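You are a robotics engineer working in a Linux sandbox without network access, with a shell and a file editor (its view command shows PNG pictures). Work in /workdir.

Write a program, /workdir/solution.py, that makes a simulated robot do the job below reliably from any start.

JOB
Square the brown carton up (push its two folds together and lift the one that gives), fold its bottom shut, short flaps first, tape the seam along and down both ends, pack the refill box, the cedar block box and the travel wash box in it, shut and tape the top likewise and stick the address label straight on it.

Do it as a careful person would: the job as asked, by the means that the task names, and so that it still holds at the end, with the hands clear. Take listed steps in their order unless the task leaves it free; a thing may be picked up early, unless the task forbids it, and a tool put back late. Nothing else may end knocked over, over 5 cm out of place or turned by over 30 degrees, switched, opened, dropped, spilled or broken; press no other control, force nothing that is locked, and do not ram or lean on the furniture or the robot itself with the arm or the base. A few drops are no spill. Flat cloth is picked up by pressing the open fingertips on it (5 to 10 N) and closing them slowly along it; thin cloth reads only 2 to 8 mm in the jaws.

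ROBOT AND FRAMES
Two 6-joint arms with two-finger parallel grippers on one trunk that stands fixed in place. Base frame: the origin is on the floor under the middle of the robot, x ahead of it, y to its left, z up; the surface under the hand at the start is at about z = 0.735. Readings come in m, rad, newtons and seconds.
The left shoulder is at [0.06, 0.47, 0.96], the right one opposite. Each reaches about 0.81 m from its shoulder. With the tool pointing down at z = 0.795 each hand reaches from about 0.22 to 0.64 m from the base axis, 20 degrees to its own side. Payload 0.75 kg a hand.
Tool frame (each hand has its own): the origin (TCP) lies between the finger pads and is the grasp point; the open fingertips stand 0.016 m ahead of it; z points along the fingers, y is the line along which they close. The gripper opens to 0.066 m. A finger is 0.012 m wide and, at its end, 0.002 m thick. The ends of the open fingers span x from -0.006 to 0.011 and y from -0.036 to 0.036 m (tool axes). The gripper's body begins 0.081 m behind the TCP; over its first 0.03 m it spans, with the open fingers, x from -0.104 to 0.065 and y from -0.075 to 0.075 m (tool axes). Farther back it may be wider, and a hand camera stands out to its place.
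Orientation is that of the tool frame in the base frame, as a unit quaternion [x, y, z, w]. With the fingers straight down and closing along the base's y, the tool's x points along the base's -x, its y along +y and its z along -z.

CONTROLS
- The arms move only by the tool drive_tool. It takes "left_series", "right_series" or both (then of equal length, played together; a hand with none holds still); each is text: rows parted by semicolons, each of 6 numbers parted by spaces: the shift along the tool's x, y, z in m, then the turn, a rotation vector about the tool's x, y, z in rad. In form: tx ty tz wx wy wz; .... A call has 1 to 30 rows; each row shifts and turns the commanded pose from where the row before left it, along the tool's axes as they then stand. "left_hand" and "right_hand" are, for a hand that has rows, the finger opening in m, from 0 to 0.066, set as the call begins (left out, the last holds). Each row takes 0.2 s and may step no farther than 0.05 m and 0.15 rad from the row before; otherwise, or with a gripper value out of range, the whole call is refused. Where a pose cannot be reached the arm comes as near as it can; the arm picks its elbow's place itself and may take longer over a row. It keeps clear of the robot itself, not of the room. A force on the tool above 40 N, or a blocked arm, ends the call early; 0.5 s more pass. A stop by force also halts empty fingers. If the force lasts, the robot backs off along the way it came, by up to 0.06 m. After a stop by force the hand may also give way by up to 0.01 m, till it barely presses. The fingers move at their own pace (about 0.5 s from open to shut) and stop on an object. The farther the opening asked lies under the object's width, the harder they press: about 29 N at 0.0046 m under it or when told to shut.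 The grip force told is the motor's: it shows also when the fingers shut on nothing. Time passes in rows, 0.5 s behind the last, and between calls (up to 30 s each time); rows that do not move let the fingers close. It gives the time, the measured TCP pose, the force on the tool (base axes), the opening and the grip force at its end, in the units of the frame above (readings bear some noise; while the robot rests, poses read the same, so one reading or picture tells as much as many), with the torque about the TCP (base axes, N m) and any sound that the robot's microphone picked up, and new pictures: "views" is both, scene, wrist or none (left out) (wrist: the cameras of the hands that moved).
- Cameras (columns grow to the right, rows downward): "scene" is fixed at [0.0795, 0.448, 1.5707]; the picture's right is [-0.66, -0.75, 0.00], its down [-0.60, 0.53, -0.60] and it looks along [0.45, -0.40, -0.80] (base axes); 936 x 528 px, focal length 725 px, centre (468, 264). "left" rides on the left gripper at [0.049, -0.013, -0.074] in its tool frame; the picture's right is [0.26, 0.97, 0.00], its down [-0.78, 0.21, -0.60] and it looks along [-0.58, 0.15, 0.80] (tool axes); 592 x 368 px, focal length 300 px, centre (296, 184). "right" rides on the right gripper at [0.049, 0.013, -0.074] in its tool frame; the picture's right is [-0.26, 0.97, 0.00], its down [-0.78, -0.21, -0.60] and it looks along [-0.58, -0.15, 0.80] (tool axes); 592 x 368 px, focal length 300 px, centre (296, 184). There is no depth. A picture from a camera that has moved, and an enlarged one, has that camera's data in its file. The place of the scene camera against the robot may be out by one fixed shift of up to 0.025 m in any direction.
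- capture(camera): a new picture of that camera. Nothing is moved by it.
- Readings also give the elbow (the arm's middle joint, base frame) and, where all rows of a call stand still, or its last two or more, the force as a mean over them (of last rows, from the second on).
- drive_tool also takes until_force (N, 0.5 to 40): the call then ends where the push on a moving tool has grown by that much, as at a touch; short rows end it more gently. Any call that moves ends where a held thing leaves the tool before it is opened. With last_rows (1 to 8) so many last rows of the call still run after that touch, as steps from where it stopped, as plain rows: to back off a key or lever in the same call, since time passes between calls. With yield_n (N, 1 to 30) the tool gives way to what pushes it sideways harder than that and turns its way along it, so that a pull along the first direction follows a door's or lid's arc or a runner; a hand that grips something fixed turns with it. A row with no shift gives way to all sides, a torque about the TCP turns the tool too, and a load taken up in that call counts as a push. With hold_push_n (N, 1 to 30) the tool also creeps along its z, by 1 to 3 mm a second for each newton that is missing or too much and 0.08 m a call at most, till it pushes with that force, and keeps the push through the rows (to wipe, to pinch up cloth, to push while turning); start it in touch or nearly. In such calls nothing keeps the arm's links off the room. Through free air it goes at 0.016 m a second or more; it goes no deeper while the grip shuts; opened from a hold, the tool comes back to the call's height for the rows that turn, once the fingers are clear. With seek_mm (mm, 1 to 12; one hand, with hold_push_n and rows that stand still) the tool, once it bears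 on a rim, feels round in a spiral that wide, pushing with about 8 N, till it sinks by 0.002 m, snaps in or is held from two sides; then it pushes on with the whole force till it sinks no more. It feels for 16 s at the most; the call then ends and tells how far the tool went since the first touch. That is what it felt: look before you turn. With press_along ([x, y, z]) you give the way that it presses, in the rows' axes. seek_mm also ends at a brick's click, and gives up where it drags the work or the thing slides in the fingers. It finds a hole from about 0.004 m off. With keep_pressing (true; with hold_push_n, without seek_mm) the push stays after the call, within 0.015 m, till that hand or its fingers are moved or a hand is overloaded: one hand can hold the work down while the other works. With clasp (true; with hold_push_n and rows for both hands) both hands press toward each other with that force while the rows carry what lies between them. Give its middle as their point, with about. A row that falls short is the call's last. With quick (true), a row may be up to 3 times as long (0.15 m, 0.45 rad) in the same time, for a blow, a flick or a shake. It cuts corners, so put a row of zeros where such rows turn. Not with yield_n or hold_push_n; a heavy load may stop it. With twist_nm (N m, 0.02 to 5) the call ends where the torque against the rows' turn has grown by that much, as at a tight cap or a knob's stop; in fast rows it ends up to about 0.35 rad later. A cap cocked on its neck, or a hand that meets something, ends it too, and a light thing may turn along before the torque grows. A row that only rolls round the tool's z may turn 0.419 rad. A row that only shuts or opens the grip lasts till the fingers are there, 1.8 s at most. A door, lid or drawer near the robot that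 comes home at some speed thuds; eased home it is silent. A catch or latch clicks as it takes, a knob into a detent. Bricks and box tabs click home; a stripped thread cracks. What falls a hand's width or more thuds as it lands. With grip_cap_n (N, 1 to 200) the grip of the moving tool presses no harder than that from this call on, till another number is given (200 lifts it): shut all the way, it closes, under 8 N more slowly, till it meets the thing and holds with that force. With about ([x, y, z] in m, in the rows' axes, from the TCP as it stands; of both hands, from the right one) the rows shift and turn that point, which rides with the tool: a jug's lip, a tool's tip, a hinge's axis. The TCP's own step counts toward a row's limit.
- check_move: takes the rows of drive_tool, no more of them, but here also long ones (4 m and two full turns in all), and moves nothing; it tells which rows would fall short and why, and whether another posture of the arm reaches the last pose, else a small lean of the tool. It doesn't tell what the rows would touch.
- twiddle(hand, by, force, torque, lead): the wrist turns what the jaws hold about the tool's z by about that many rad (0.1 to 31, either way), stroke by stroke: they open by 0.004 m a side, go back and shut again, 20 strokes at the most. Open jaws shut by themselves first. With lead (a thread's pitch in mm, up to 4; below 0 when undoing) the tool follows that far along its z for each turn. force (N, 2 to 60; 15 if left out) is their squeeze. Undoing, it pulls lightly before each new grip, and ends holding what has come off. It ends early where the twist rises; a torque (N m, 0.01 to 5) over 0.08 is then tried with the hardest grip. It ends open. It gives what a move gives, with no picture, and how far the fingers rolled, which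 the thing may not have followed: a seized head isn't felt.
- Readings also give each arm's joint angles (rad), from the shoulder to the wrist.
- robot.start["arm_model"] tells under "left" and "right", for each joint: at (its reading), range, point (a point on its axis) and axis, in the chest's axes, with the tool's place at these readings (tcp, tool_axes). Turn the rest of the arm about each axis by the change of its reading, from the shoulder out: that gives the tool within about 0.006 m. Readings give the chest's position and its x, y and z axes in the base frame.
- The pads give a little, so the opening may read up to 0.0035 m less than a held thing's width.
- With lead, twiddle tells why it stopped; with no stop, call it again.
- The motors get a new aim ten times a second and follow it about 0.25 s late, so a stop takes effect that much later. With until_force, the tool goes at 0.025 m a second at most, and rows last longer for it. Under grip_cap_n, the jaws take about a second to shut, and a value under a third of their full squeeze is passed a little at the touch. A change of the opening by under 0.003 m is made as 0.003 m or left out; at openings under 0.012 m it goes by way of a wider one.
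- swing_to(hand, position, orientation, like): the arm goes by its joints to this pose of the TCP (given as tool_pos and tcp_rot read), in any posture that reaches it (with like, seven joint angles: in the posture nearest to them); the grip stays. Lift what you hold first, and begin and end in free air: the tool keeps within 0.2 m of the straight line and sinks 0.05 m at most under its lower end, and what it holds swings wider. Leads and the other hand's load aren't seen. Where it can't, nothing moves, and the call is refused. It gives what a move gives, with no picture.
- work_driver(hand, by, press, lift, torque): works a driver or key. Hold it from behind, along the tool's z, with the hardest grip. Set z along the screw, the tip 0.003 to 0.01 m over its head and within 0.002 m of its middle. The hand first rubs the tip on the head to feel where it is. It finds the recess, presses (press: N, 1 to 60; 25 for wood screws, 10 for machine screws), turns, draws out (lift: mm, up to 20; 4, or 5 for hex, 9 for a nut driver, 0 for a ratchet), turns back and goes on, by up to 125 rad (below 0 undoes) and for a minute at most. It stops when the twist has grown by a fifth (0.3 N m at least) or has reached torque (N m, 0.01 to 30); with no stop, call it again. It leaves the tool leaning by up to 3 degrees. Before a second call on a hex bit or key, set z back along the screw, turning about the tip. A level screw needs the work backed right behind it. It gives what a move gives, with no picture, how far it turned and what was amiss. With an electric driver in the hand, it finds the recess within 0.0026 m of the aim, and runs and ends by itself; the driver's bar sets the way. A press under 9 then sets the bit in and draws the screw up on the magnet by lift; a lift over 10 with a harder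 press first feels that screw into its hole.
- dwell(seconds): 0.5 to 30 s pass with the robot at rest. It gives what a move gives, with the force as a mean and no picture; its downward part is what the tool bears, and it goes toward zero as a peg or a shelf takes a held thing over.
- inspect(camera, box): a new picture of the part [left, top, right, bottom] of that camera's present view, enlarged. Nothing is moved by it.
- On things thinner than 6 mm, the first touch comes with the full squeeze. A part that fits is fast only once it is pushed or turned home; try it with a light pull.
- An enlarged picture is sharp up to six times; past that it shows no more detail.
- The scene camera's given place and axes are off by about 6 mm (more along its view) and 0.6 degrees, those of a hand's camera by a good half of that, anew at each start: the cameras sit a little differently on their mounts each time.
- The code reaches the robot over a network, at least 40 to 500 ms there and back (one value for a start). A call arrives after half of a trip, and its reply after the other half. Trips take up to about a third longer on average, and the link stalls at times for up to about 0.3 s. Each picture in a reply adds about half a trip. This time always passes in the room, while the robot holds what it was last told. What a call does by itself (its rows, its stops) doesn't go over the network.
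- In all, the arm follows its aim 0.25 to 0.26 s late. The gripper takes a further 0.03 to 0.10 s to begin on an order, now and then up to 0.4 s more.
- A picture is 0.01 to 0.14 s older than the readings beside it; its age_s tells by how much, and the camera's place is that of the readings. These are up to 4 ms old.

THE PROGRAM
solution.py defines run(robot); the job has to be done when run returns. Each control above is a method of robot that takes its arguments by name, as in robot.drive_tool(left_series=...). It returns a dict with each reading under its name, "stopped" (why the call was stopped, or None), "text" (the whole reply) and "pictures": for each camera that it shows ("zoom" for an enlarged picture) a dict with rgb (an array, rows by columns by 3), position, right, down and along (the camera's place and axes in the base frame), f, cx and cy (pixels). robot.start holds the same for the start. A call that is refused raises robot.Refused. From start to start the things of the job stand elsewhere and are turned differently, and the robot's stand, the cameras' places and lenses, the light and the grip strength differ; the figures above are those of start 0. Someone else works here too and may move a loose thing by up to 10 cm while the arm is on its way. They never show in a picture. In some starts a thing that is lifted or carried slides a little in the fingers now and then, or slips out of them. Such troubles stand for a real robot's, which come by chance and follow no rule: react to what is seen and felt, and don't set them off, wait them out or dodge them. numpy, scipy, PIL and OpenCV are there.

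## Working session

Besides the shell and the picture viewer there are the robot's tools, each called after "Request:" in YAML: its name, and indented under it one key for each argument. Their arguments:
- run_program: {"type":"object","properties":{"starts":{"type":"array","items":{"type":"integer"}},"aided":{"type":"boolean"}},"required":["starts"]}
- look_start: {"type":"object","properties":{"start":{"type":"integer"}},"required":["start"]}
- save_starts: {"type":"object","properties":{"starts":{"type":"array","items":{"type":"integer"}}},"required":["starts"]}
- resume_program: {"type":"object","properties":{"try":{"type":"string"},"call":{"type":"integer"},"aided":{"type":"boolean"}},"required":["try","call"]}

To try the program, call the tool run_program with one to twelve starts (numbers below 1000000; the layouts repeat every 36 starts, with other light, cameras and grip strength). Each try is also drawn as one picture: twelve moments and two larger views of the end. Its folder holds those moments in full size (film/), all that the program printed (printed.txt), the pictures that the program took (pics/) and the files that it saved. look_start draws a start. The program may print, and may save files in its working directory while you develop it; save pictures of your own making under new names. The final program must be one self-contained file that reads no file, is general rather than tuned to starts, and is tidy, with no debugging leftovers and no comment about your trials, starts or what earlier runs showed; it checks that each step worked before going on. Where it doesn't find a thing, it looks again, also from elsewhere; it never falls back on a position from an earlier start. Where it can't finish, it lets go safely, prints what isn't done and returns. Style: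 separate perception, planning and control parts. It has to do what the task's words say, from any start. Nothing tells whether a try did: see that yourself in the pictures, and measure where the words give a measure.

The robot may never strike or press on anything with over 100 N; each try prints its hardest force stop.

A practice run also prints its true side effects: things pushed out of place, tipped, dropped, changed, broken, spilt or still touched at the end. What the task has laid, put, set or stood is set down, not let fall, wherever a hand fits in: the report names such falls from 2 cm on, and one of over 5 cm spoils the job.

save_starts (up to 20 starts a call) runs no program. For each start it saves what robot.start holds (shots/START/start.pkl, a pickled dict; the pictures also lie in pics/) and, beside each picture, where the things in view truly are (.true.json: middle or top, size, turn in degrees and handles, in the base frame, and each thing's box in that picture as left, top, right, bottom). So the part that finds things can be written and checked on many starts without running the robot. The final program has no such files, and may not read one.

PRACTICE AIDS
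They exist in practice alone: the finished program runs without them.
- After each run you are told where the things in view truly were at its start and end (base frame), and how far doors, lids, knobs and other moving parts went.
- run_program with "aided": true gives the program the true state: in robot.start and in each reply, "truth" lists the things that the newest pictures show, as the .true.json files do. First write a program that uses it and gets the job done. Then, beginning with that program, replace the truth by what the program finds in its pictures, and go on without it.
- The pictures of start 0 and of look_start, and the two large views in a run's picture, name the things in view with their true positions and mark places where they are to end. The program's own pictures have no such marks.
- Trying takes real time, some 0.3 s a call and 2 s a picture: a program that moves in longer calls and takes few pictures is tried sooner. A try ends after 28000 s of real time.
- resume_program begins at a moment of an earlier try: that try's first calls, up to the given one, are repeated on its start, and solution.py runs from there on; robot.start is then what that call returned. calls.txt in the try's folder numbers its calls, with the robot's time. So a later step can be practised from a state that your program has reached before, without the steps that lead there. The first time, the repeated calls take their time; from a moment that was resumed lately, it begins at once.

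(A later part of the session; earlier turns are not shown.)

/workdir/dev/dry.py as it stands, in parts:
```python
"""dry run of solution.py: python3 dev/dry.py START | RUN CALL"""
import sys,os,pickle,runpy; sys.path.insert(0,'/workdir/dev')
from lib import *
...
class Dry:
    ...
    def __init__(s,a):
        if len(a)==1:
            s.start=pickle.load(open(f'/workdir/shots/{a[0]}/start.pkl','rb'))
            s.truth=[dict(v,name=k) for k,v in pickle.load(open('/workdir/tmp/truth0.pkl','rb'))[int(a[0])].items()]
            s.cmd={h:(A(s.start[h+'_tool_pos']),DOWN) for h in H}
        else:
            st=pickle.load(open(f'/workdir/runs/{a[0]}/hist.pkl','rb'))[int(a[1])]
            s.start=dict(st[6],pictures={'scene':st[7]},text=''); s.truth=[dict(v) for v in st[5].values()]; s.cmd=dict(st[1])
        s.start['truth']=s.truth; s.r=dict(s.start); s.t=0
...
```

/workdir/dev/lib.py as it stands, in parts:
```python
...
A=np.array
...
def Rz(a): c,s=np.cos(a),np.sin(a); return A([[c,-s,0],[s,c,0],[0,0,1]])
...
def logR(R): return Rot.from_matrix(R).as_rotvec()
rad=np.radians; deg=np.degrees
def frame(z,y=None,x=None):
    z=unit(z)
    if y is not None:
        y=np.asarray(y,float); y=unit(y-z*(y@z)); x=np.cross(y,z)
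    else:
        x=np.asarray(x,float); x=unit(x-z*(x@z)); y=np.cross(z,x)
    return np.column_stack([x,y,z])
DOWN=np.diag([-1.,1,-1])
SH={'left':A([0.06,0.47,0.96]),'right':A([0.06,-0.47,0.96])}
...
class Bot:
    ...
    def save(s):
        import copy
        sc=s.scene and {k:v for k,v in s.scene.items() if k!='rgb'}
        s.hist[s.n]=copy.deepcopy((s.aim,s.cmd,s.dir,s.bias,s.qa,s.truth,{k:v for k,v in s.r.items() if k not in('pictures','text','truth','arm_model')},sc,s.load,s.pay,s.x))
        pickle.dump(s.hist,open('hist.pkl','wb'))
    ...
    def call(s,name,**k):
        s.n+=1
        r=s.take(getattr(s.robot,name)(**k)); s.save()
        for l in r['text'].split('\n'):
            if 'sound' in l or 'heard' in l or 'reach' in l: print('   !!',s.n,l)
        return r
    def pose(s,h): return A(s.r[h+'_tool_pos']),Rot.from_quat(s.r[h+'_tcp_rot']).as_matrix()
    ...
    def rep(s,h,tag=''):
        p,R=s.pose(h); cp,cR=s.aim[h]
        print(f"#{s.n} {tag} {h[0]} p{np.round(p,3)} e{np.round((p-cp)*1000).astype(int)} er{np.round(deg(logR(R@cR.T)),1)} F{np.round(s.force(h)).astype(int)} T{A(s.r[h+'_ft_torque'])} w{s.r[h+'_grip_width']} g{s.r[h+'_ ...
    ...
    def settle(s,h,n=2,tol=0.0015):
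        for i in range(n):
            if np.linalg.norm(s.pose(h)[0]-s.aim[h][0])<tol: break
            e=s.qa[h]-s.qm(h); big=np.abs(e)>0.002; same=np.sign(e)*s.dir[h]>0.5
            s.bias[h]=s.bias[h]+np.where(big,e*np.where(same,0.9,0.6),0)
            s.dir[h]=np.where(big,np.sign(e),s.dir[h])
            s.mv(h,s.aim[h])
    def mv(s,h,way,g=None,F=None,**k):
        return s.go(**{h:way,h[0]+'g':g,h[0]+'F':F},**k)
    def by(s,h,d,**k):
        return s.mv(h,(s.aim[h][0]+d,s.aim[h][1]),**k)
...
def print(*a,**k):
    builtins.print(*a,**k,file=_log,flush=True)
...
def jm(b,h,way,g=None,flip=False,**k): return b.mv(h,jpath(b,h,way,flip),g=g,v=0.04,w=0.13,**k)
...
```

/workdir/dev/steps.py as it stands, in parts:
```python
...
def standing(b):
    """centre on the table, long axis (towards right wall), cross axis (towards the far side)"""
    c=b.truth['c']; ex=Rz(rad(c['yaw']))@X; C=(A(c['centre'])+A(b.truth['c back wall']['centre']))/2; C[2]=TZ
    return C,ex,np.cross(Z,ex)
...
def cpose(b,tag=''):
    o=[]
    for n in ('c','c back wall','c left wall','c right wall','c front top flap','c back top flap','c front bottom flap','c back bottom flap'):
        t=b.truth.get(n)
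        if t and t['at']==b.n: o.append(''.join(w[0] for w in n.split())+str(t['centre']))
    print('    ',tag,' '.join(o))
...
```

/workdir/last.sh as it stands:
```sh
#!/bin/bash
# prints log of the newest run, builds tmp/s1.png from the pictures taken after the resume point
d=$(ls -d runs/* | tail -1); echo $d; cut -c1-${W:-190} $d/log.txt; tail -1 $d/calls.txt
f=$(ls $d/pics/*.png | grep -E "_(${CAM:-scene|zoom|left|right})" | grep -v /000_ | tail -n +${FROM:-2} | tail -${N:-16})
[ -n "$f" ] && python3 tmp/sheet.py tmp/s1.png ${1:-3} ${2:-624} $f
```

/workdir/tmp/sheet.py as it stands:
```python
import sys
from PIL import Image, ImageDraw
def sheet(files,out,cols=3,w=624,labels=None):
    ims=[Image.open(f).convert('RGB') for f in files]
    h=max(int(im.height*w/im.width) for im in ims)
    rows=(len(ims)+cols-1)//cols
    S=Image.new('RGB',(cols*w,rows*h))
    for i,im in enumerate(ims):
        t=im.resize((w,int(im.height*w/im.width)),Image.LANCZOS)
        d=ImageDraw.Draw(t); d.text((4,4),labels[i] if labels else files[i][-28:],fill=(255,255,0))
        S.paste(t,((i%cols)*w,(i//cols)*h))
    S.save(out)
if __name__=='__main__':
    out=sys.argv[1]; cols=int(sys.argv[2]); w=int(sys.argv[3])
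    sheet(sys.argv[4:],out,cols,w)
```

View /workdir/tmp/s1.png

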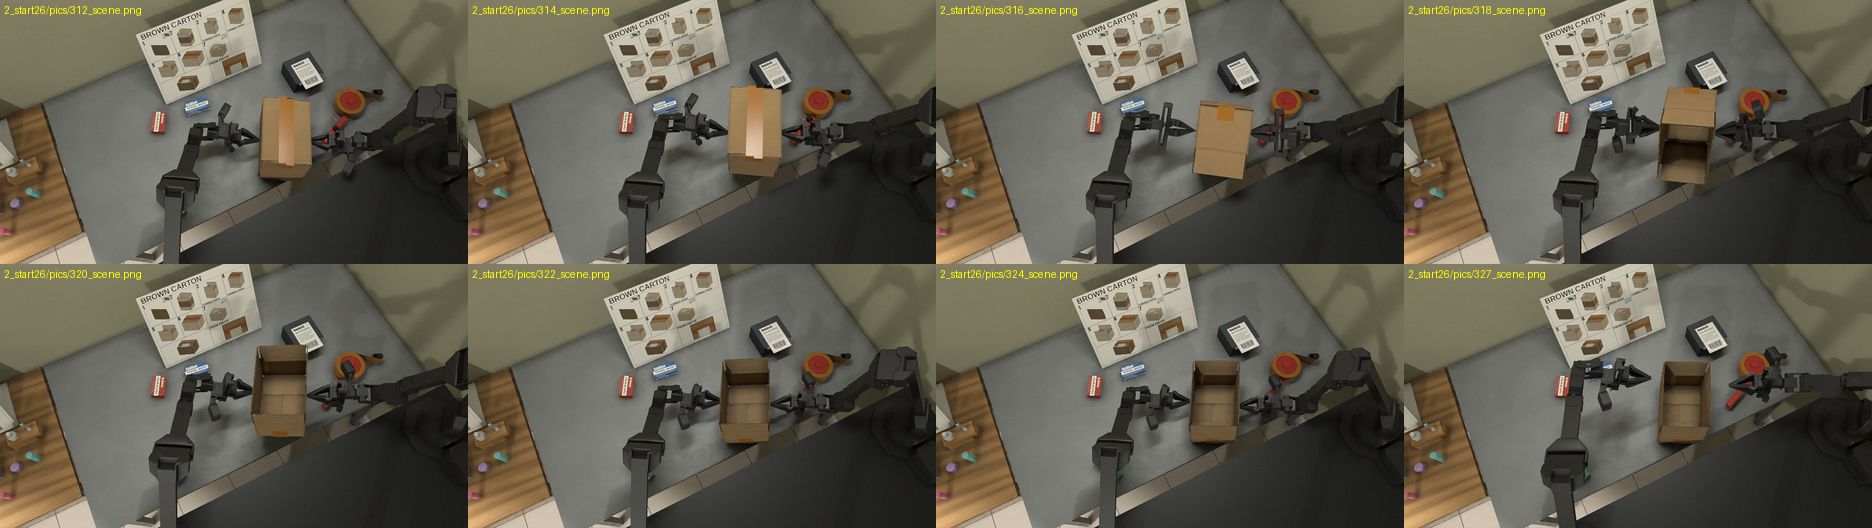

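```bash
cd /workdir
cat >> dev/steps.py <<'E'
def upright(b):
    C,ex,ey=standing(b); return C,-ex,-ey
E
cat > solution.py <<'E'
import sys; sys.path.insert(0,'/workdir/dev')
from lib import *
from steps import *
def run(robot):
    b=Bot(robot,('062_start26',269)); h='right'
    C,ex,ey=upright(b)
    b.by('left',0.15*Y+0.05*Z); b.by('right',0.1*Z)
    def P(psi,s,t,z,th=0):
        x=Rz(rad(psi))@-ex
        return (C+s*ex+t*ey+z*Z,frame(-Z,x=x))
    def where():
        b.call('capture',camera='scene'); c,e,_=upright(b); T=b.truth
        return np.round([(c-C)@ex,(c-C)@ey,deg(np.arcsin(np.cross(ex,e)[2])),T['c front top flap']['now'],T['c back top flap']['now'],T['c']['tilt'],T['c']['at']==b.n,T['c back wall']['at']==b.n],4)
    jm(b,h,P(25,-0.02,0,0.25),g=0.046); b.settle(h); b.call('capture',camera='right')
    b.mv(h,P(25,-0.02,0,0.14)); b.settle(h); b.call('capture',camera='right'); b.call('capture',camera='left')
    r=b.mv(h,P(25,-0.02,0,0.045),v=0.01,until_force=10); b.rep(h); print(where())
    if r['stopped']: return
    for psi in (25,0,35):
        for t in (0.02,-0.02,0):
            b.mv(h,P(psi,-0.02,t,0.045),v=0.005)
            if t: print(psi,t,(b.pose(h)[0]-C)@ey,where())
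    b.mv(h,P(25,-0.02,0,0.045)); b.mv(h,P(25,-0.02,0,0.25)); print(where())
E
python3 dev/dry.py 062_start26 269 2>&1 | tail -1
```

```text
dry ok
```

Request:
resume_program:
  try: "062_start26"
  call: 269
  aided: true

```text
start 26: the program ran to its end; ended at 389 s after 10 calls; force stops 0; side effects: parcel back top is still touched; picture: runs/063_start26/film.png
truly, at the start (base frame, m): brown carton middle [0.435, 0.12, 0.737], turned -90.0 degrees; refill box middle [0.344, 0.383, 0.755], turned -164.0 degrees; brown carton inside top [0.375, 0.12, 0.813], turned -90.0 degrees; cedar block box middle [0.652, 0.31, 0.75], turned 152.0 degrees; travel wash box middle [0.649, 0.154, 0.752], turned -96.0 degrees; address label middle [0.565, -0.275, 0.81], turned -90.0 degrees; brown carton back bottom flap middle [0.331, -0.03, 0.746], turned to 0.0 degrees (shut 90.0, open 0.0); brown carton back wall middle [0.435, -0.03, 0.746], turned to 178.0 degrees (shut 90.0, open 0.0); brown carton front bottom flap middle [0.331, 0.12, 0.737], turned to 0.0 degrees (shut 90.0, open 0.0); brown carton left bottom flap middle [0.335, 0.155, 0.743], turned to 0.0 degrees (shut 90.0, open 0.0); brown carton back top flap middle [0.539, -0.03, 0.746], turned to 0.0 degrees (shut 90.0, open 0.0); brown carton left wall middle [0.435, 0.155, 0.743], turned to 2.0 degrees (shut 90.0, open 0.0); red tape gun middle [0.383, -0.316, 0.764], turned -70.0 degrees; brown carton left top flap middle [0.535, 0.155, 0.743], turned to 0.0 degrees (shut 90.0, open 0.0); brown carton front top flap middle [0.539, 0.12, 0.737], turned to 0.0 degrees (shut 90.0, open 0.0); label feeder middle [0.591, -0.275, 0.772], turned -90.0 degrees
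truly, at the end (base frame, m): brown carton middle [0.332, -0.107, 0.804], turned 150.0 degrees; refill box middle [0.344, 0.383, 0.755], turned -164.0 degrees; brown carton inside top [0.37, -0.041, 0.744], turned 150.0 degrees; cedar block box middle [0.652, 0.31, 0.75], turned 152.0 degrees; travel wash box middle [0.649, 0.154, 0.752], turned -96.0 degrees; address label middle [0.565, -0.275, 0.81], turned -90.0 degrees; brown carton back top flap middle [0.403, 0.03, 0.906], turned to 0.6 degrees (shut 90.0, open 0.0); brown carton right top flap middle [0.271, 0.018, 0.903], turned to -0.0 degrees (shut 90.0, open 0.0); brown carton back wall middle [0.403, 0.03, 0.802], turned to 92.6 degrees (shut 90.0, open 0.0); brown carton front top flap middle [0.333, -0.105, 0.908], turned to 0.8 degrees (shut 90.0, open 0.0); brown carton right wall middle [0.271, 0.017, 0.803], turned to 87.4 degrees (shut 90.0, open 0.0); brown carton right bottom flap middle [0.304, -0.001, 0.741], turned to 89.9 degrees (shut 90.0, open 0.0); brown carton back bottom flap middle [0.384, -0.004, 0.737], turned to 89.4 degrees (shut 90.0, open 0.0); brown carton front bottom flap middle [0.351, -0.074, 0.738], turned to 90.2 degrees (shut 90.0, open 0.0); brown carton left top flap middle [0.465, -0.093, 0.903], turned to 0.0 degrees (shut 90.0, open 0.0); brown carton left wall middle [0.464, -0.094, 0.803], turned to 87.4 degrees (shut 90.0, open 0.0)
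truly, parts that move: brown carton back bottom flap turns from 90 (shut) to 0 (open) degrees: 0 at the start, 0 to 89.4 on the way, 89.4 at the end; brown carton back wall turns from 90 (shut) to 0 (open) degrees: 178 at the start, 92.5 to 178 on the way, 92.6 at the end; brown carton front bottom flap turns from 90 (shut) to 0 (open) degrees: 0 at the start, 0 to 90.2 on the way, 90.2 at the end; brown carton left bottom flap turns from 90 (shut) to 0 (open) degrees: 0 at the start, 0 to 91.9 on the way, 89.9 at the end; brown carton back top flap turns from 90 (shut) to 0 (open) degrees: 0 at the start, 0 to 1.9 on the way, 0.6 at the end; brown carton left wall turns from 90 (shut) to 0 (open) degrees: 2 at the start, 2 to 87.5 on the way, 87.4 at the end; brown carton left top flap turns from 90 (shut) to 0 (open) degrees: 0 at the start, 0 to 0 on the way, 0 at the end; brown carton front top flap turns from 90 (shut) to 0 (open) degrees: 0 at the start, 0 to 1.4 on the way, 0.8 at the end
```

```bash
cd /workdir; W=150 N=6 FROM=1 ./last.sh 3 624; python3 tmp/sheet.py tmp/s1.png 3 624 $(ls runs/063*/pics/*.png | grep -v /000_ | head -7 | tail -6)
```

```text
runs/063_start26
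#278  r p[ 0.354 -0.021  0.865] e[0 0 0] er[ 2.6 -0.9  0.1] F[0 0 3] T[ 0.37 -0.14  0.01] w0.0456 g0 STOP
[ 0.0001  0.0018  0.      0.8     0.6    91.      1.      1.    ]
279 388.8 s capture
```

View /workdir/tmp/s1.png

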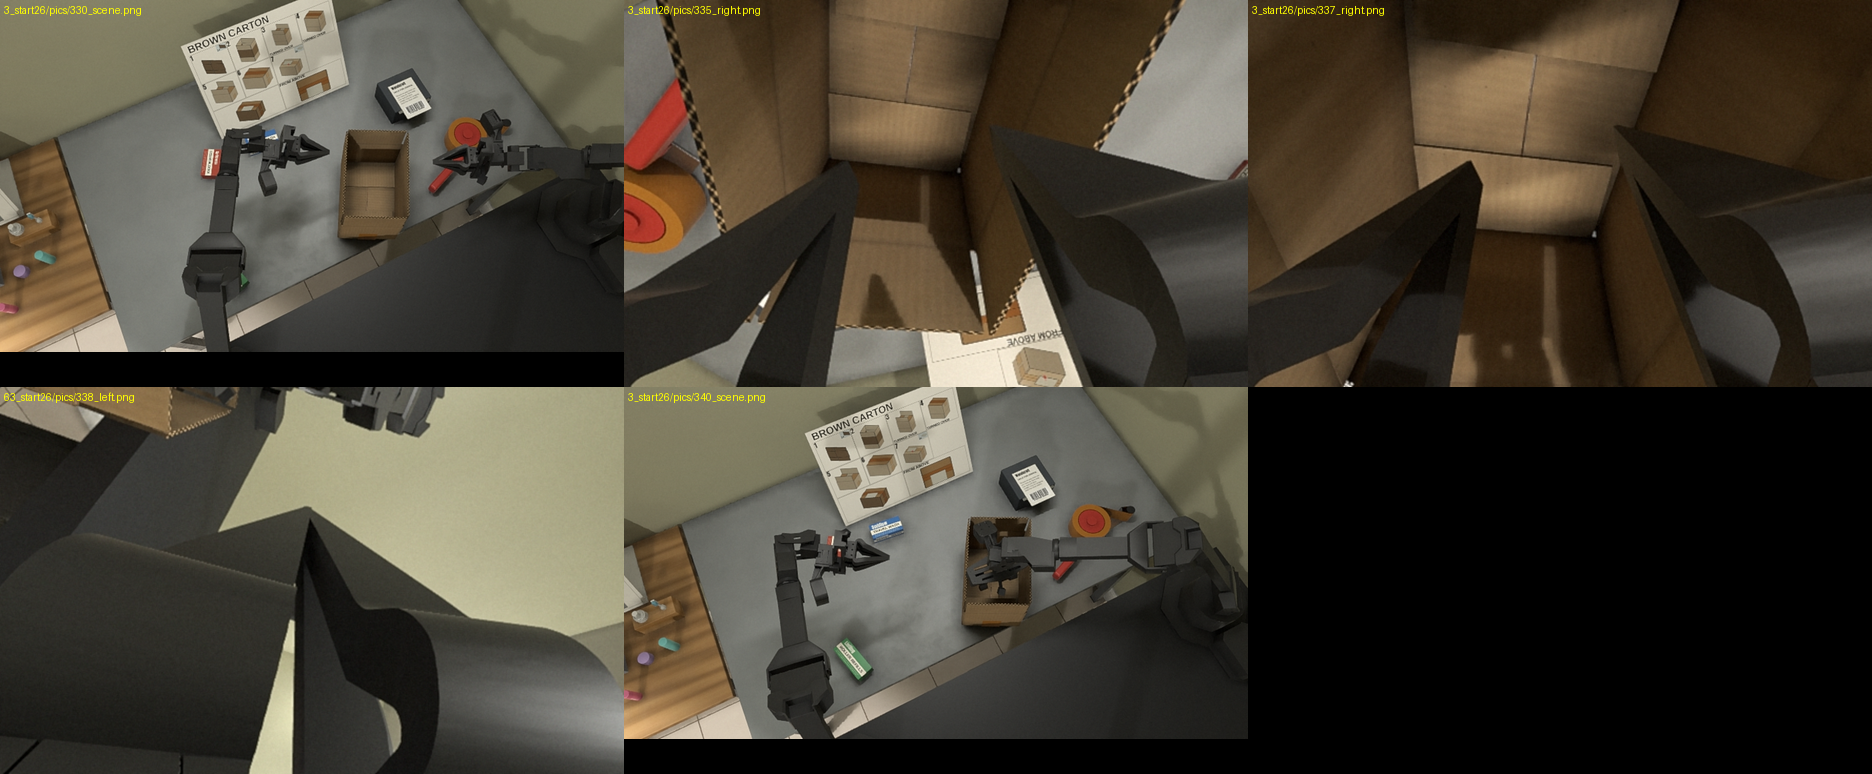

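```bash
cd /workdir
python3 - <<'E'
s=open('solution.py').read()
a=s.index("    jm(b,h,P(25")
s=s[:a]+'''    jm(b,h,P(45,-0.02,0,0.25),g=0.046)
    b.mv(h,P(45,-0.02,0,0.14)); b.settle(h)
    r=b.mv(h,P(45,-0.02,0,0.118),v=0.01,until_force=10); b.rep(h); print(where())
    if r['stopped']: return
    b.mv(h,P(22,-0.02,0,0.118)); print(where())
    r=b.mv(h,P(22,-0.02,0,0.05),v=0.01,until_force=10); b.rep(h); print(where())
    if r['stopped']: return
    for psi in (22,0,35):
        for t in (0.02,-0.02,0):
            b.mv(h,P(psi,-0.02,t,0.05),v=0.005)
            if t: print(psi,t,(b.pose(h)[0]-C)@ey,where())
    b.mv(h,P(25,-0.02,0,0.045)); b.mv(h,P(25,-0.02,0,0.25)); print(where())
'''
open('solution.py','w').write(s)
E
python3 dev/dry.py 062_start26 269 2>&1 | tail -1
```

```text
dry ok
```

Request:
resume_program:
  try: "062_start26"
  call: 269
  aided: true

```text
start 26: the program ran to its end; ended at 417 s after 30 calls; force stops 0; side effects: parcel is still touched; parcel back top is still touched; parcel does not stay where it was left; picture: runs/064_start26/film.png
truly, at the start (base frame, m): brown carton middle [0.435, 0.12, 0.737], turned -90.0 degrees; refill box middle [0.344, 0.383, 0.755], turned -164.0 degrees; brown carton inside top [0.375, 0.12, 0.813], turned -90.0 degrees; cedar block box middle [0.652, 0.31, 0.75], turned 152.0 degrees; travel wash box middle [0.649, 0.154, 0.752], turned -96.0 degrees; address label middle [0.565, -0.275, 0.81], turned -90.0 degrees; brown carton back bottom flap middle [0.331, -0.03, 0.746], turned to 0.0 degrees (shut 90.0, open 0.0); brown carton back wall middle [0.435, -0.03, 0.746], turned to 178.0 degrees (shut 90.0, open 0.0); brown carton front bottom flap middle [0.331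, 0.12, 0.737], turned to 0.0 degrees (shut 90.0, open 0.0); brown carton left bottom flap middle [0.335, 0.155, 0.743], turned to 0.0 degrees (shut 90.0, open 0.0); brown carton back top flap middle [0.539, -0.03, 0.746], turned to 0.0 degrees (shut 90.0, open 0.0); brown carton left wall middle [0.435, 0.155, 0.743], turned to 2.0 degrees (shut 90.0, open 0.0); red tape gun middle [0.383, -0.316, 0.764], turned -70.0 degrees; brown carton left top flap middle [0.535, 0.155, 0.743], turned to 0.0 degrees (shut 90.0, open 0.0); brown carton front top flap middle [0.539, 0.12, 0.737], turned to 0.0 degrees (shut 90.0, open 0.0); label feeder middle [0.591, -0.275, 0.772], turned -90.0 degrees
truly, at the end (base frame, m): brown carton middle [0.325, -0.104, 1.002], turned 151.0 degrees; refill box middle [0.344, 0.383, 0.755], turned -164.0 degrees; brown carton inside top [0.362, -0.038, 0.94], turned 151.0 degrees; cedar block box middle [0.652, 0.31, 0.75], turned 152.0 degrees; travel wash box middle [0.649, 0.154, 0.752], turned -96.0 degrees; address label middle [0.565, -0.275, 0.81], turned -90.0 degrees; brown carton back bottom flap middle [0.375, -0.002, 0.933], turned to 89.3 degrees (shut 90.0, open 0.0); brown carton front bottom flap middle [0.343, -0.072, 0.935], turned to 90.1 degrees (shut 90.0, open 0.0); brown carton right bottom flap middle [0.295, 0.0, 0.938], turned to 89.8 degrees (shut 90.0, open 0.0); brown carton back wall middle [0.394, 0.033, 0.998], turned to 92.6 degrees (shut 90.0, open 0.0); brown carton right wall middle [0.262, 0.019, 1.0], turned to 87.4 degrees (shut 90.0, open 0.0); brown carton left bottom flap middle [0.423, -0.074, 0.938], turned to 89.8 degrees (shut 90.0, open 0.0); brown carton left wall middle [0.458, -0.09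, 1.0], turned to 87.4 degrees (shut 90.0, open 0.0); brown carton back top flap middle [0.396, 0.036, 1.101], turned to -1.3 degrees (shut 90.0, open 0.0); brown carton front top flap middle [0.327, -0.102, 1.106], turned to -0.1 degrees (shut 90.0, open 0.0); brown carton right top flap middle [0.263, 0.021, 1.1], turned to -0.0 degrees (shut 90.0, open 0.0)
truly, parts that move: brown carton back bottom flap turns from 90 (shut) to 0 (open) degrees: 0 at the start, 0 to 89.4 on the way, 89.3 at the end; brown carton back wall turns from 90 (shut) to 0 (open) degrees: 178 at the start, 92.6 to 178 on the way, 92.6 at the end; brown carton front bottom flap turns from 90 (shut) to 0 (open) degrees: 0 at the start, 0 to 90.2 on the way, 90.1 at the end; brown carton left bottom flap turns from 90 (shut) to 0 (open) degrees: 0 at the start, 0 to 89.9 on the way, 89.8 at the end; brown carton back top flap turns from 90 (shut) to 0 (open) degrees: 0 at the start, -1.3 to 0.9 on the way, -1.3 at the end; brown carton left wall turns from 90 (shut) to 0 (open) degrees: 2 at the start, 2 to 87.4 on the way, 87.4 at the end; brown carton left top flap turns from 90 (shut) to 0 (open) degrees: 0 at the start, 0 to 0 on the way, 0 at the end; brown carton front top flap turns from 90 (shut) to 0 (open) degrees: 0 at the start, -0.1 to 1.1 on the way, -0.1 at the end
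```

```bash
cd /workdir; W=150 N=6 FROM=1 ./last.sh 3 624
```

```text
runs/064_start26
#276  r p[ 0.351 -0.029  0.856] e[1 1 3] er[ 0.2  0.  -0.1] F[1 1 2] T[-0.1   0.01 -0.07] w0.0456 g0 
[ 0.   0.   0.   1.1  0.9 89.   1.   1. ]
[-0.0003  0.0004 -2.      0.2     0.4    90.      1.      1.    ]
#280  r p[ 0.351 -0.027  0.786] e[2 3 1] er[0.1 0.1 0.1] F[2 1 2] T[-0.02  0.01  0.04] w0.0456 g0 
[ 0.0001  0.0018 -3.     -0.1    -0.     91.      1.      1.    ]
22 0.02 0.020519288442558254 [-0.0039  0.0157 -8.     -0.1    -0.     91.      1.      1.    ]
22 -0.02 -0.01679352447854378 [-0.0102 -0.0163 -3.     -0.1    -0.     89.      1.      1.    ]
0 0.02 0.022081724007856487 [ -0.0137   0.0158 -24.      -0.1     -0.      91.       1.       1.    ]
0 -0.02 -0.016264101615137784 [ -0.0146  -0.0217 -25.      -0.1     -0.5     90.       1.       1.    ]
35 0.02 0.020779096063693585 [-0.0096  0.0256 -2.     -0.1    -0.5    91.      1.      1.    ]
35 -0.02 -0.01722294734194976 [-0.0089 -0.0115 -1.     -0.1    -1.3    89.      1.      1.    ]
[-0.0083  0.0004  1.     -0.1    -1.3    92.      1.      1.    ]
299 416.5 s capture
```

```bash
cd /workdir
cat > tmp/t.py <<'E'
import sys; sys.path.insert(0,'/workdir/dev')
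from lib import *
T=pickle.load(open('tmp/truth0.pkl','rb'))
rows=[]
for s,t in T.items():
    for n in ('refill box','cedar block box','travel wash box'):
        if n not in t: print('missing',s,n); continue
        c=A(t[n]['centre']); d=(c-SH['left'])[:2]; az=deg(np.arctan2(d[1],d[0])); rel=(t[n]['yaw']-az+90)%180-90
        rows.append((np.linalg.norm(d),s,n[:5],c[0],c[1],rel,np.linalg.norm((c-SH['right'])[:2])))
rows.sort(reverse=True)
for r in rows[:22]: print('%.3f %d %s (%.2f %.2f) rel %.0f  right %.2f'%r)
print(np.percentile([r[0] for r in rows],[0,10,25,50,75,90]))
import matplotlib; matplotlib.use('Agg'); import matplotlib.pyplot as plt
from matplotlib.patches import Polygon
f,ax=plt.subplots(figsize=(11,8))
def rect(c,yaw,x0,x1,y0,y1,col):
    R=Rz(rad(yaw))[:2,:2]; P=A([R@p+A(c[:2]) for p in ((x0,y0),(x1,y0),(x1,y1),(x0,y1))]); ax.add_patch(Polygon(np.c_[-P[:,1],P[:,0]],fill=False,ec=col,lw=.6))
for s,t in T.items():
    for n,col in (('refill box','g'),('cedar block box','r'),('travel wash box','b'),('red tape gun','orange'),('label feeder','k')):
        if n in t: z=t[n]['size']; rect(t[n]['centre'],t[n]['yaw'],-z[0]/2,z[0]/2,-z[1]/2,z[1]/2,col)
rect((0.35,-0.02),-30,-.113,.113,-.078,.078,'m')
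ax.set_xlim(-.6,.7); ax.set_ylim(0.1,.85); ax.set_aspect(1); ax.grid(); f.tight_layout(); f.savefig('tmp/s2.png',dpi=90)
E
python3 tmp/t.py
```

```text
missing 0 refill box
missing 14 cedar block box
missing 21 cedar block box
missing 35 refill box
0.778 4 trave (0.61 -0.08) rel -44  right 0.67
0.701 24 trave (0.68 0.14) rel -17  right 0.86
0.696 12 trave (0.58 0.01) rel -27  right 0.70
0.690 19 trave (0.59 0.02) rel -46  right 0.72
0.681 22 cedar (0.65 0.12) rel 23  right 0.83
0.676 25 cedar (0.67 0.18) rel 28  right 0.89
0.669 16 trave (0.58 0.05) rel -29  right 0.73
0.668 26 trave (0.65 0.15) rel -68  right 0.86
0.665 2 cedar (0.61 0.09) rel 70  right 0.79
0.663 23 trave (0.63 0.13) rel 36  right 0.83
0.660 35 trave (0.60 0.09) rel -51  right 0.78
0.653 15 trave (0.68 0.27) rel -35  right 0.97
0.650 0 trave (0.69 0.30) rel -63  right 1.00
0.647 27 cedar (0.61 0.13) rel -59  right 0.82
0.642 32 trave (0.56 0.07) rel 25  right 0.74
0.637 31 cedar (0.61 0.15) rel 11  right 0.83
0.629 14 refil (0.68 0.35) rel -51  right 1.03
0.620 20 cedar (0.61 0.18) rel 8  right 0.85
0.613 26 cedar (0.65 0.31) rel -13  right 0.98
0.609 24 cedar (0.63 0.27) rel 77  right 0.93
0.603 30 trave (0.54 0.11) rel -22  right 0.76
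0.592 34 trave (0.63 0.30) rel -9  right 0.96
[0.243  0.3123 0.3759 0.4603 0.575  0.6584]Traceback (most recent call last):
  File "/workdir/tmp/t.py", line 13, in <module>
    import matplotlib; matplotlib.use('Agg'); import matplotlib.pyplot as plt
    ^^^^^^^^^^^^^^^^^
ModuleNotFoundError: No module named 'matplotlib'
```

View /workdir/tmp/s2.png

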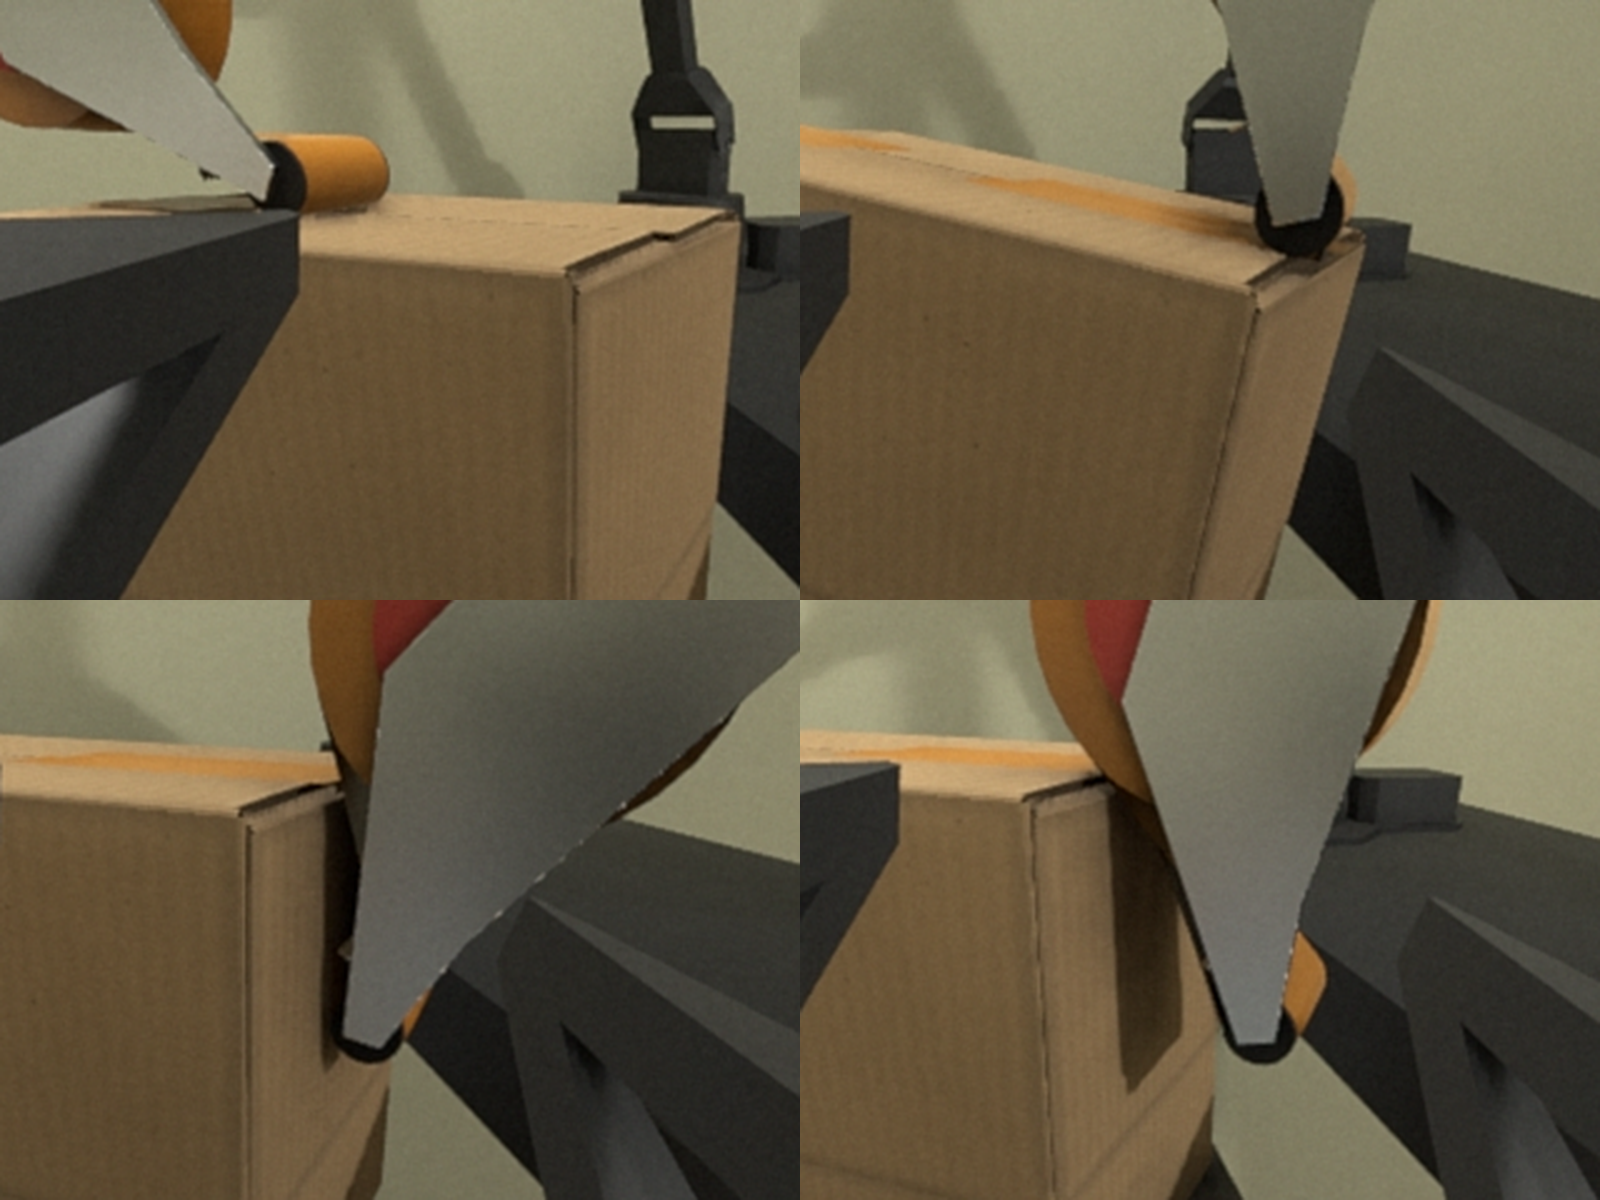

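```bash
cd /workdir; cat > tmp/lay.py <<'E'
import sys; sys.path.insert(0,'/workdir/dev')
from lib import *
from PIL import Image,ImageDraw
T=pickle.load(open('tmp/truth0.pkl','rb'))
im=Image.new('RGB',(1300,760),'white'); d=ImageDraw.Draw(im)
px=lambda p:(600-p[1]*1000,860-p[0]*1000)
for v in np.arange(-.7,.9,.1):
    d.line([px((v,-1)),px((v,1))],fill='#ddd'); d.line([px((0,v)),px((1,v))],fill='#ddd'); d.text(px((v,.59)),'%.1f'%v,fill='black'); d.text(px((.12,v)),'%.1f'%v,fill='black')
def rect(c,yaw,x0,x1,y0,y1,col,w=1,t=None):
    R=Rz(rad(yaw))[:2,:2]; P=[px(R@p+A(c[:2])) for p in ((x0,y0),(x1,y0),(x1,y1),(x0,y1))]; d.line(P+P[:1],fill=col,width=w)
    if t is not None: d.text(px(c),str(t),fill=col)
for s,t in T.items():
    for n,col in (('refill box','green'),('cedar block box','red'),('travel wash box','blue'),('label feeder','black')):
        if n in t: z=t[n]['size']; rect(t[n]['centre'],t[n]['yaw'],-z[0]/2,z[0]/2,-z[1]/2,z[1]/2,col,t=s)
    g=t['red tape gun']; rect(g['centre'],g['yaw'],-.1535,-.03,-.028,-.006,'orange'); c=A(g['centre'])+Rz(rad(g['yaw']))@A([.0335,.0085,0]); x,y=px(c); d.ellipse([x-54,y-54,x+54,y+54],outline='orange')
rect((0.35,-0.02),-30,-.113,.113,-.078,.078,'magenta',3)
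im.save('tmp/s2.png')
E
python3 tmp/lay.py
```

```text
Traceback (most recent call last):
  File "/workdir/tmp/lay.py", line 15, in <module>
    g=t['red tape gun']; rect(g['centre'],g['yaw'],-.1535,-.03,-.028,-.006,'orange'); c=A(g['centre'])+Rz(rad(g['yaw']))@A([.0335,.0085,0]); x,y=px(c); d.ellipse([x-54,y-54,x+54,y+54],outline='orange')
      ~^^^^^^^^^^^^^^^^
KeyError: 'red tape gun'
```

View /workdir/tmp/s2.png

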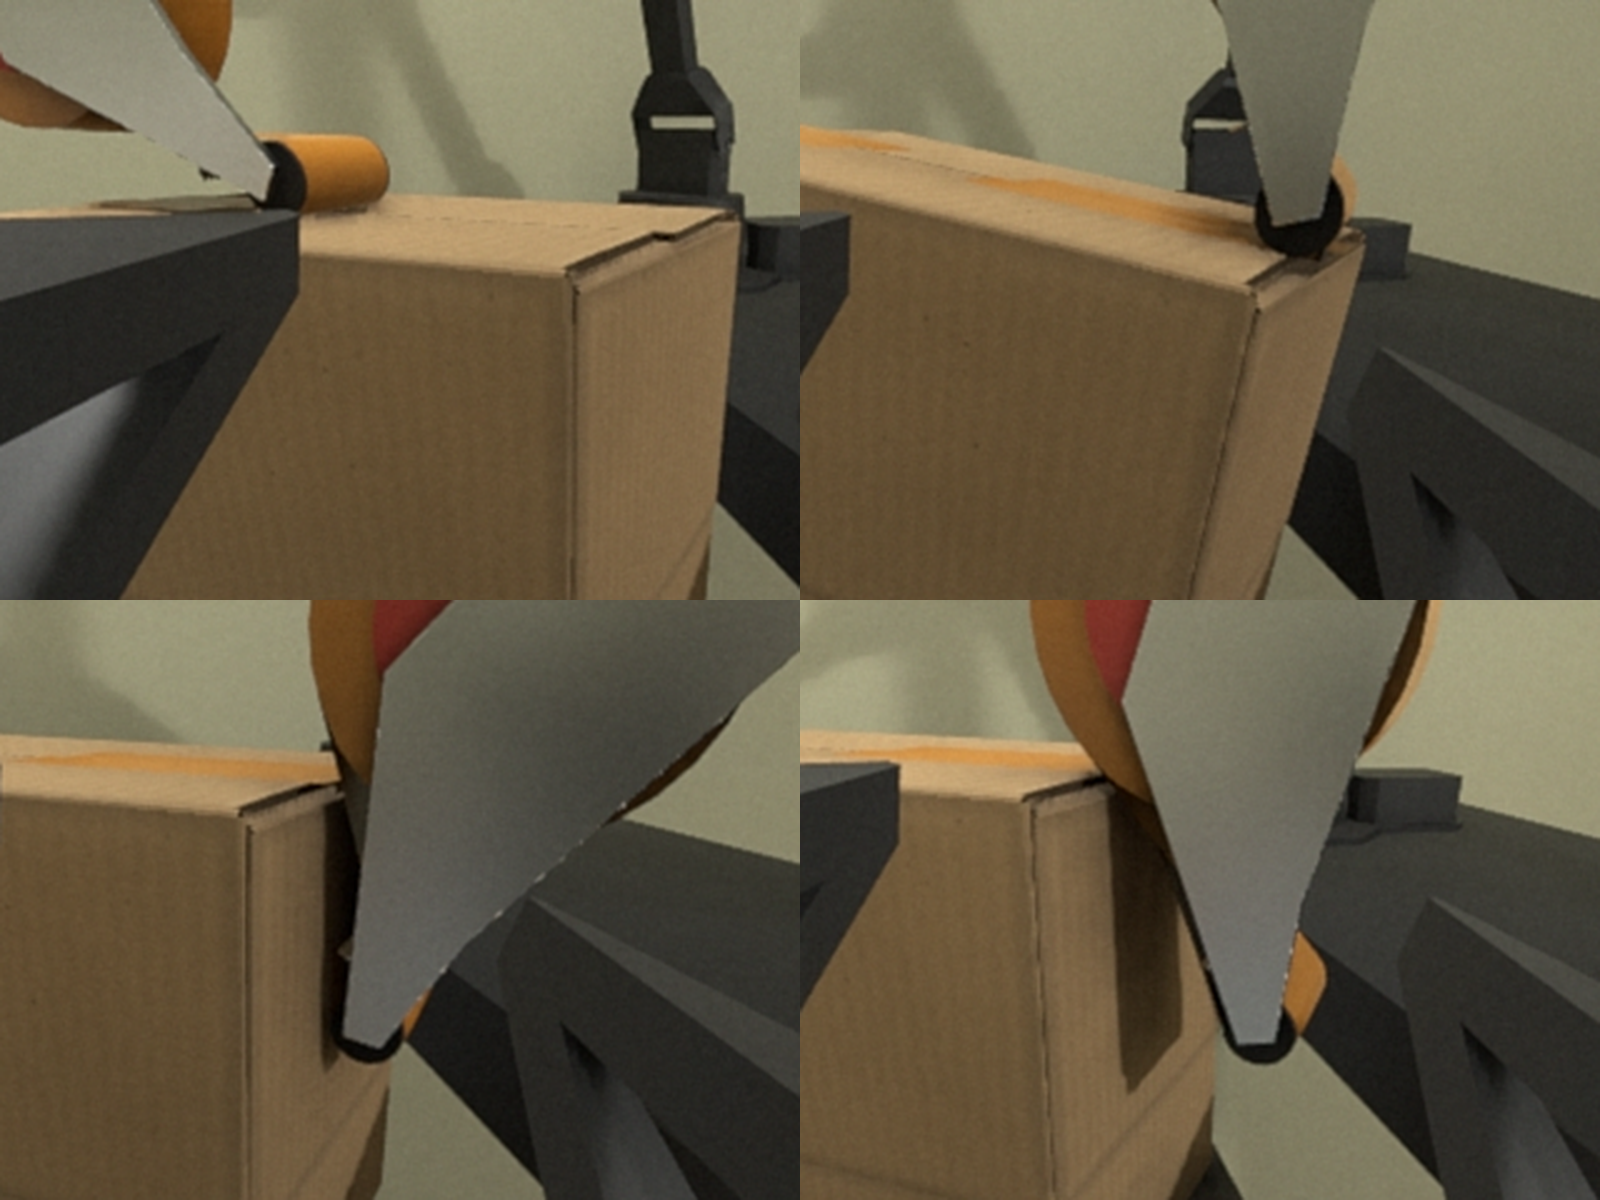

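```bash
cd /workdir; sed -i "s/^    g=t\['red tape gun'\]/    if 'red tape gun' not in t: print('no gun',s,[n for n in t if 'carton' not in n]); continue\n    g=t['red tape gun']/" tmp/lay.py; python3 tmp/lay.py && echo ok
```

```text
no gun 3 ['refill box', 'cedar block box', 'travel wash box', 'address label']
no gun 6 ['refill box', 'cedar block box', 'travel wash box', 'address label', 'label feeder']
no gun 7 ['refill box', 'cedar block box', 'travel wash box', 'address label']
no gun 9 ['refill box', 'cedar block box', 'travel wash box', 'address label']
no gun 11 ['refill box', 'cedar block box', 'travel wash box', 'address label']
no gun 17 ['refill box', 'cedar block box', 'travel wash box', 'address label']
no gun 24 ['refill box', 'cedar block box', 'travel wash box', 'address label']
no gun 30 ['refill box', 'cedar block box', 'travel wash box', 'address label']
no gun 34 ['refill box', 'cedar block box', 'travel wash box', 'address label']
ok
```

View /workdir/tmp/s2.png

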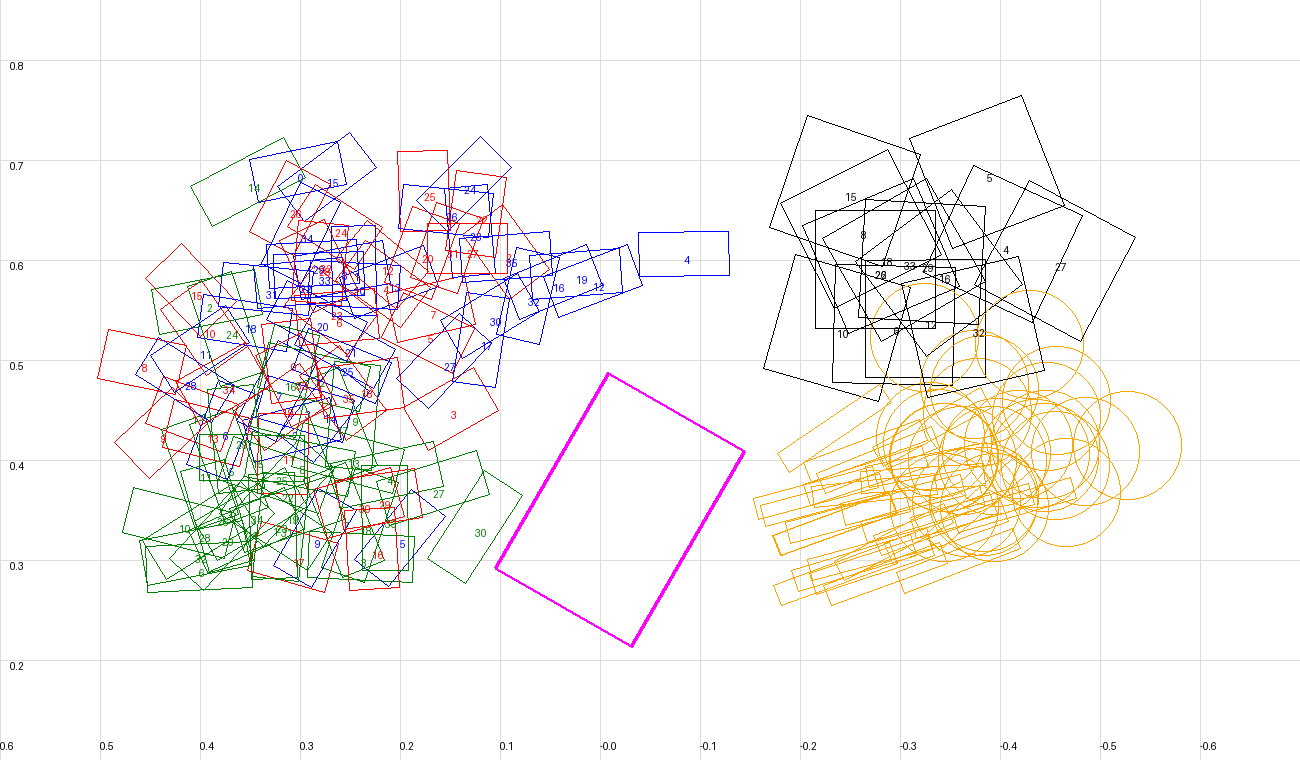

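```bash
cd /workdir
cat > solution.py <<'E'
import sys; sys.path.insert(0,'/workdir/dev')
from lib import *
from steps import *
def run(robot):
    b=Bot(robot,('062_start26',269)); h='right'
    b.by('left',0.15*Y+0.05*Z); b.by('right',0.1*Z)
    jm(b,h,(A([0.3,-0.25,1.05]),DOWN),g=0.0)
    def chk(way):
        p0,R0=b.cmd[h]; rows=[]
        for p,R in way:
            rows.append(' '.join('%.6f'%x for x in np.r_[R0.T@(p-p0),logR(R0.T@R)])); p0,R0=p,R
        r=robot.check_move(right_series='; '.join(rows)); return r['text']
    for x,y in ((0.1,-0.1),(0.1,-0.25)):
        print(x,y,chk([(A([x,y,0.95]),DOWN)]+[(A([x,y,z]),DOWN) for z in np.arange(0.88,0.80,-0.005)])[:400])
    for y in (0.05,-0.1,-0.25):
      for z in (0.80,0.76):
        print(y,z,chk([(A([0.25,y,0.95]),DOWN)]+[(A([x,y,z]),DOWN) for x in np.arange(0.25,0.13,-0.005)])[:300])
E
```

```text
(no output)
```

Request:
resume_program:
  try: "062_start26"
  call: 269
  aided: true

```text
start 26: the program ran to its end; ended at 385 s after 11 calls; force stops 0; side effects: none; picture: runs/065_start26/film.png
truly, at the start (base frame, m): brown carton middle [0.435, 0.12, 0.737], turned -90.0 degrees; refill box middle [0.344, 0.383, 0.755], turned -164.0 degrees; brown carton inside top [0.375, 0.12, 0.813], turned -90.0 degrees; cedar block box middle [0.652, 0.31, 0.75], turned 152.0 degrees; travel wash box middle [0.649, 0.154, 0.752], turned -96.0 degrees; address label middle [0.565, -0.275, 0.81], turned -90.0 degrees; brown carton back bottom flap middle [0.331, -0.03, 0.746], turned to 0.0 degrees (shut 90.0, open 0.0); brown carton back wall middle [0.435, -0.03, 0.746], turned to 178.0 degrees (shut 90.0, open 0.0); brown carton front bottom flap middle [0.331, 0.12, 0.737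], turned to 0.0 degrees (shut 90.0, open 0.0); brown carton left bottom flap middle [0.335, 0.155, 0.743], turned to 0.0 degrees (shut 90.0, open 0.0); brown carton back top flap middle [0.539, -0.03, 0.746], turned to 0.0 degrees (shut 90.0, open 0.0); brown carton left wall middle [0.435, 0.155, 0.743], turned to 2.0 degrees (shut 90.0, open 0.0); red tape gun middle [0.383, -0.316, 0.764], turned -70.0 degrees; brown carton left top flap middle [0.535, 0.155, 0.743], turned to 0.0 degrees (shut 90.0, open 0.0); brown carton front top flap middle [0.539, 0.12, 0.737], turned to 0.0 degrees (shut 90.0, open 0.0); label feeder middle [0.591, -0.275, 0.772], turned -90.0 degrees
truly, at the end (base frame, m): brown carton middle [0.331, -0.108, 0.802], turned 150.0 degrees; refill box middle [0.344, 0.383, 0.755], turned -164.0 degrees; brown carton inside top [0.37, -0.041, 0.744], turned 150.0 degrees; cedar block box middle [0.652, 0.31, 0.75], turned 152.0 degrees; travel wash box middle [0.649, 0.154, 0.752], turned -96.0 degrees; address label middle [0.565, -0.275, 0.81], turned -90.0 degrees; brown carton front top flap middle [0.331, -0.108, 0.906], turned to 1.1 degrees (shut 90.0, open 0.0); brown carton back top flap middle [0.401, 0.027, 0.908], turned to 0.9 degrees (shut 90.0, open 0.0); brown carton left top flap middle [0.463, -0.096, 0.903], turned to 0.0 degrees (shut 90.0, open 0.0); brown carton right top flap middle [0.269, 0.015, 0.903], turned to -0.0 degrees (shut 90.0, open 0.0); red tape gun middle [0.378, -0.341, 0.764], turned -69.0 degrees; brown carton left wall middle [0.464, -0.095, 0.803], turned to 87.4 degrees (shut 90.0, open 0.0); brown carton back wall middle [0.402, 0.028, 0.804], turned to 92.6 degrees (shut 90.0, open 0.0); brown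 carton right wall middle [0.27, 0.016, 0.803], turned to 87.4 degrees (shut 90.0, open 0.0); brown carton front bottom flap middle [0.351, -0.074, 0.737], turned to 90.2 degrees (shut 90.0, open 0.0); brown carton left bottom flap middle [0.43, -0.077, 0.741], turned to 89.9 degrees (shut 90.0, open 0.0)
truly, parts that move: brown carton back bottom flap turns from 90 (shut) to 0 (open) degrees: 0 at the start, 0 to 89.4 on the way, 89.4 at the end; brown carton back wall turns from 90 (shut) to 0 (open) degrees: 178 at the start, 92.6 to 178 on the way, 92.6 at the end; brown carton front bottom flap turns from 90 (shut) to 0 (open) degrees: 0 at the start, 0 to 90.2 on the way, 90.2 at the end; brown carton left bottom flap turns from 90 (shut) to 0 (open) degrees: 0 at the start, 0 to 89.9 on the way, 89.9 at the end; brown carton back top flap turns from 90 (shut) to 0 (open) degrees: 0 at the start, 0 to 0.9 on the way, 0.9 at the end; brown carton left wall turns from 90 (shut) to 0 (open) degrees: 2 at the start, 2 to 87.4 on the way, 87.4 at the end; brown carton left top flap turns from 90 (shut) to 0 (open) degrees: 0 at the start, 0 to 0 on the way, 0 at the end; brown carton front top flap turns from 90 (shut) to 0 (open) degrees: 0 at the start, 0 to 1.1 on the way, 1.1 at the end
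```

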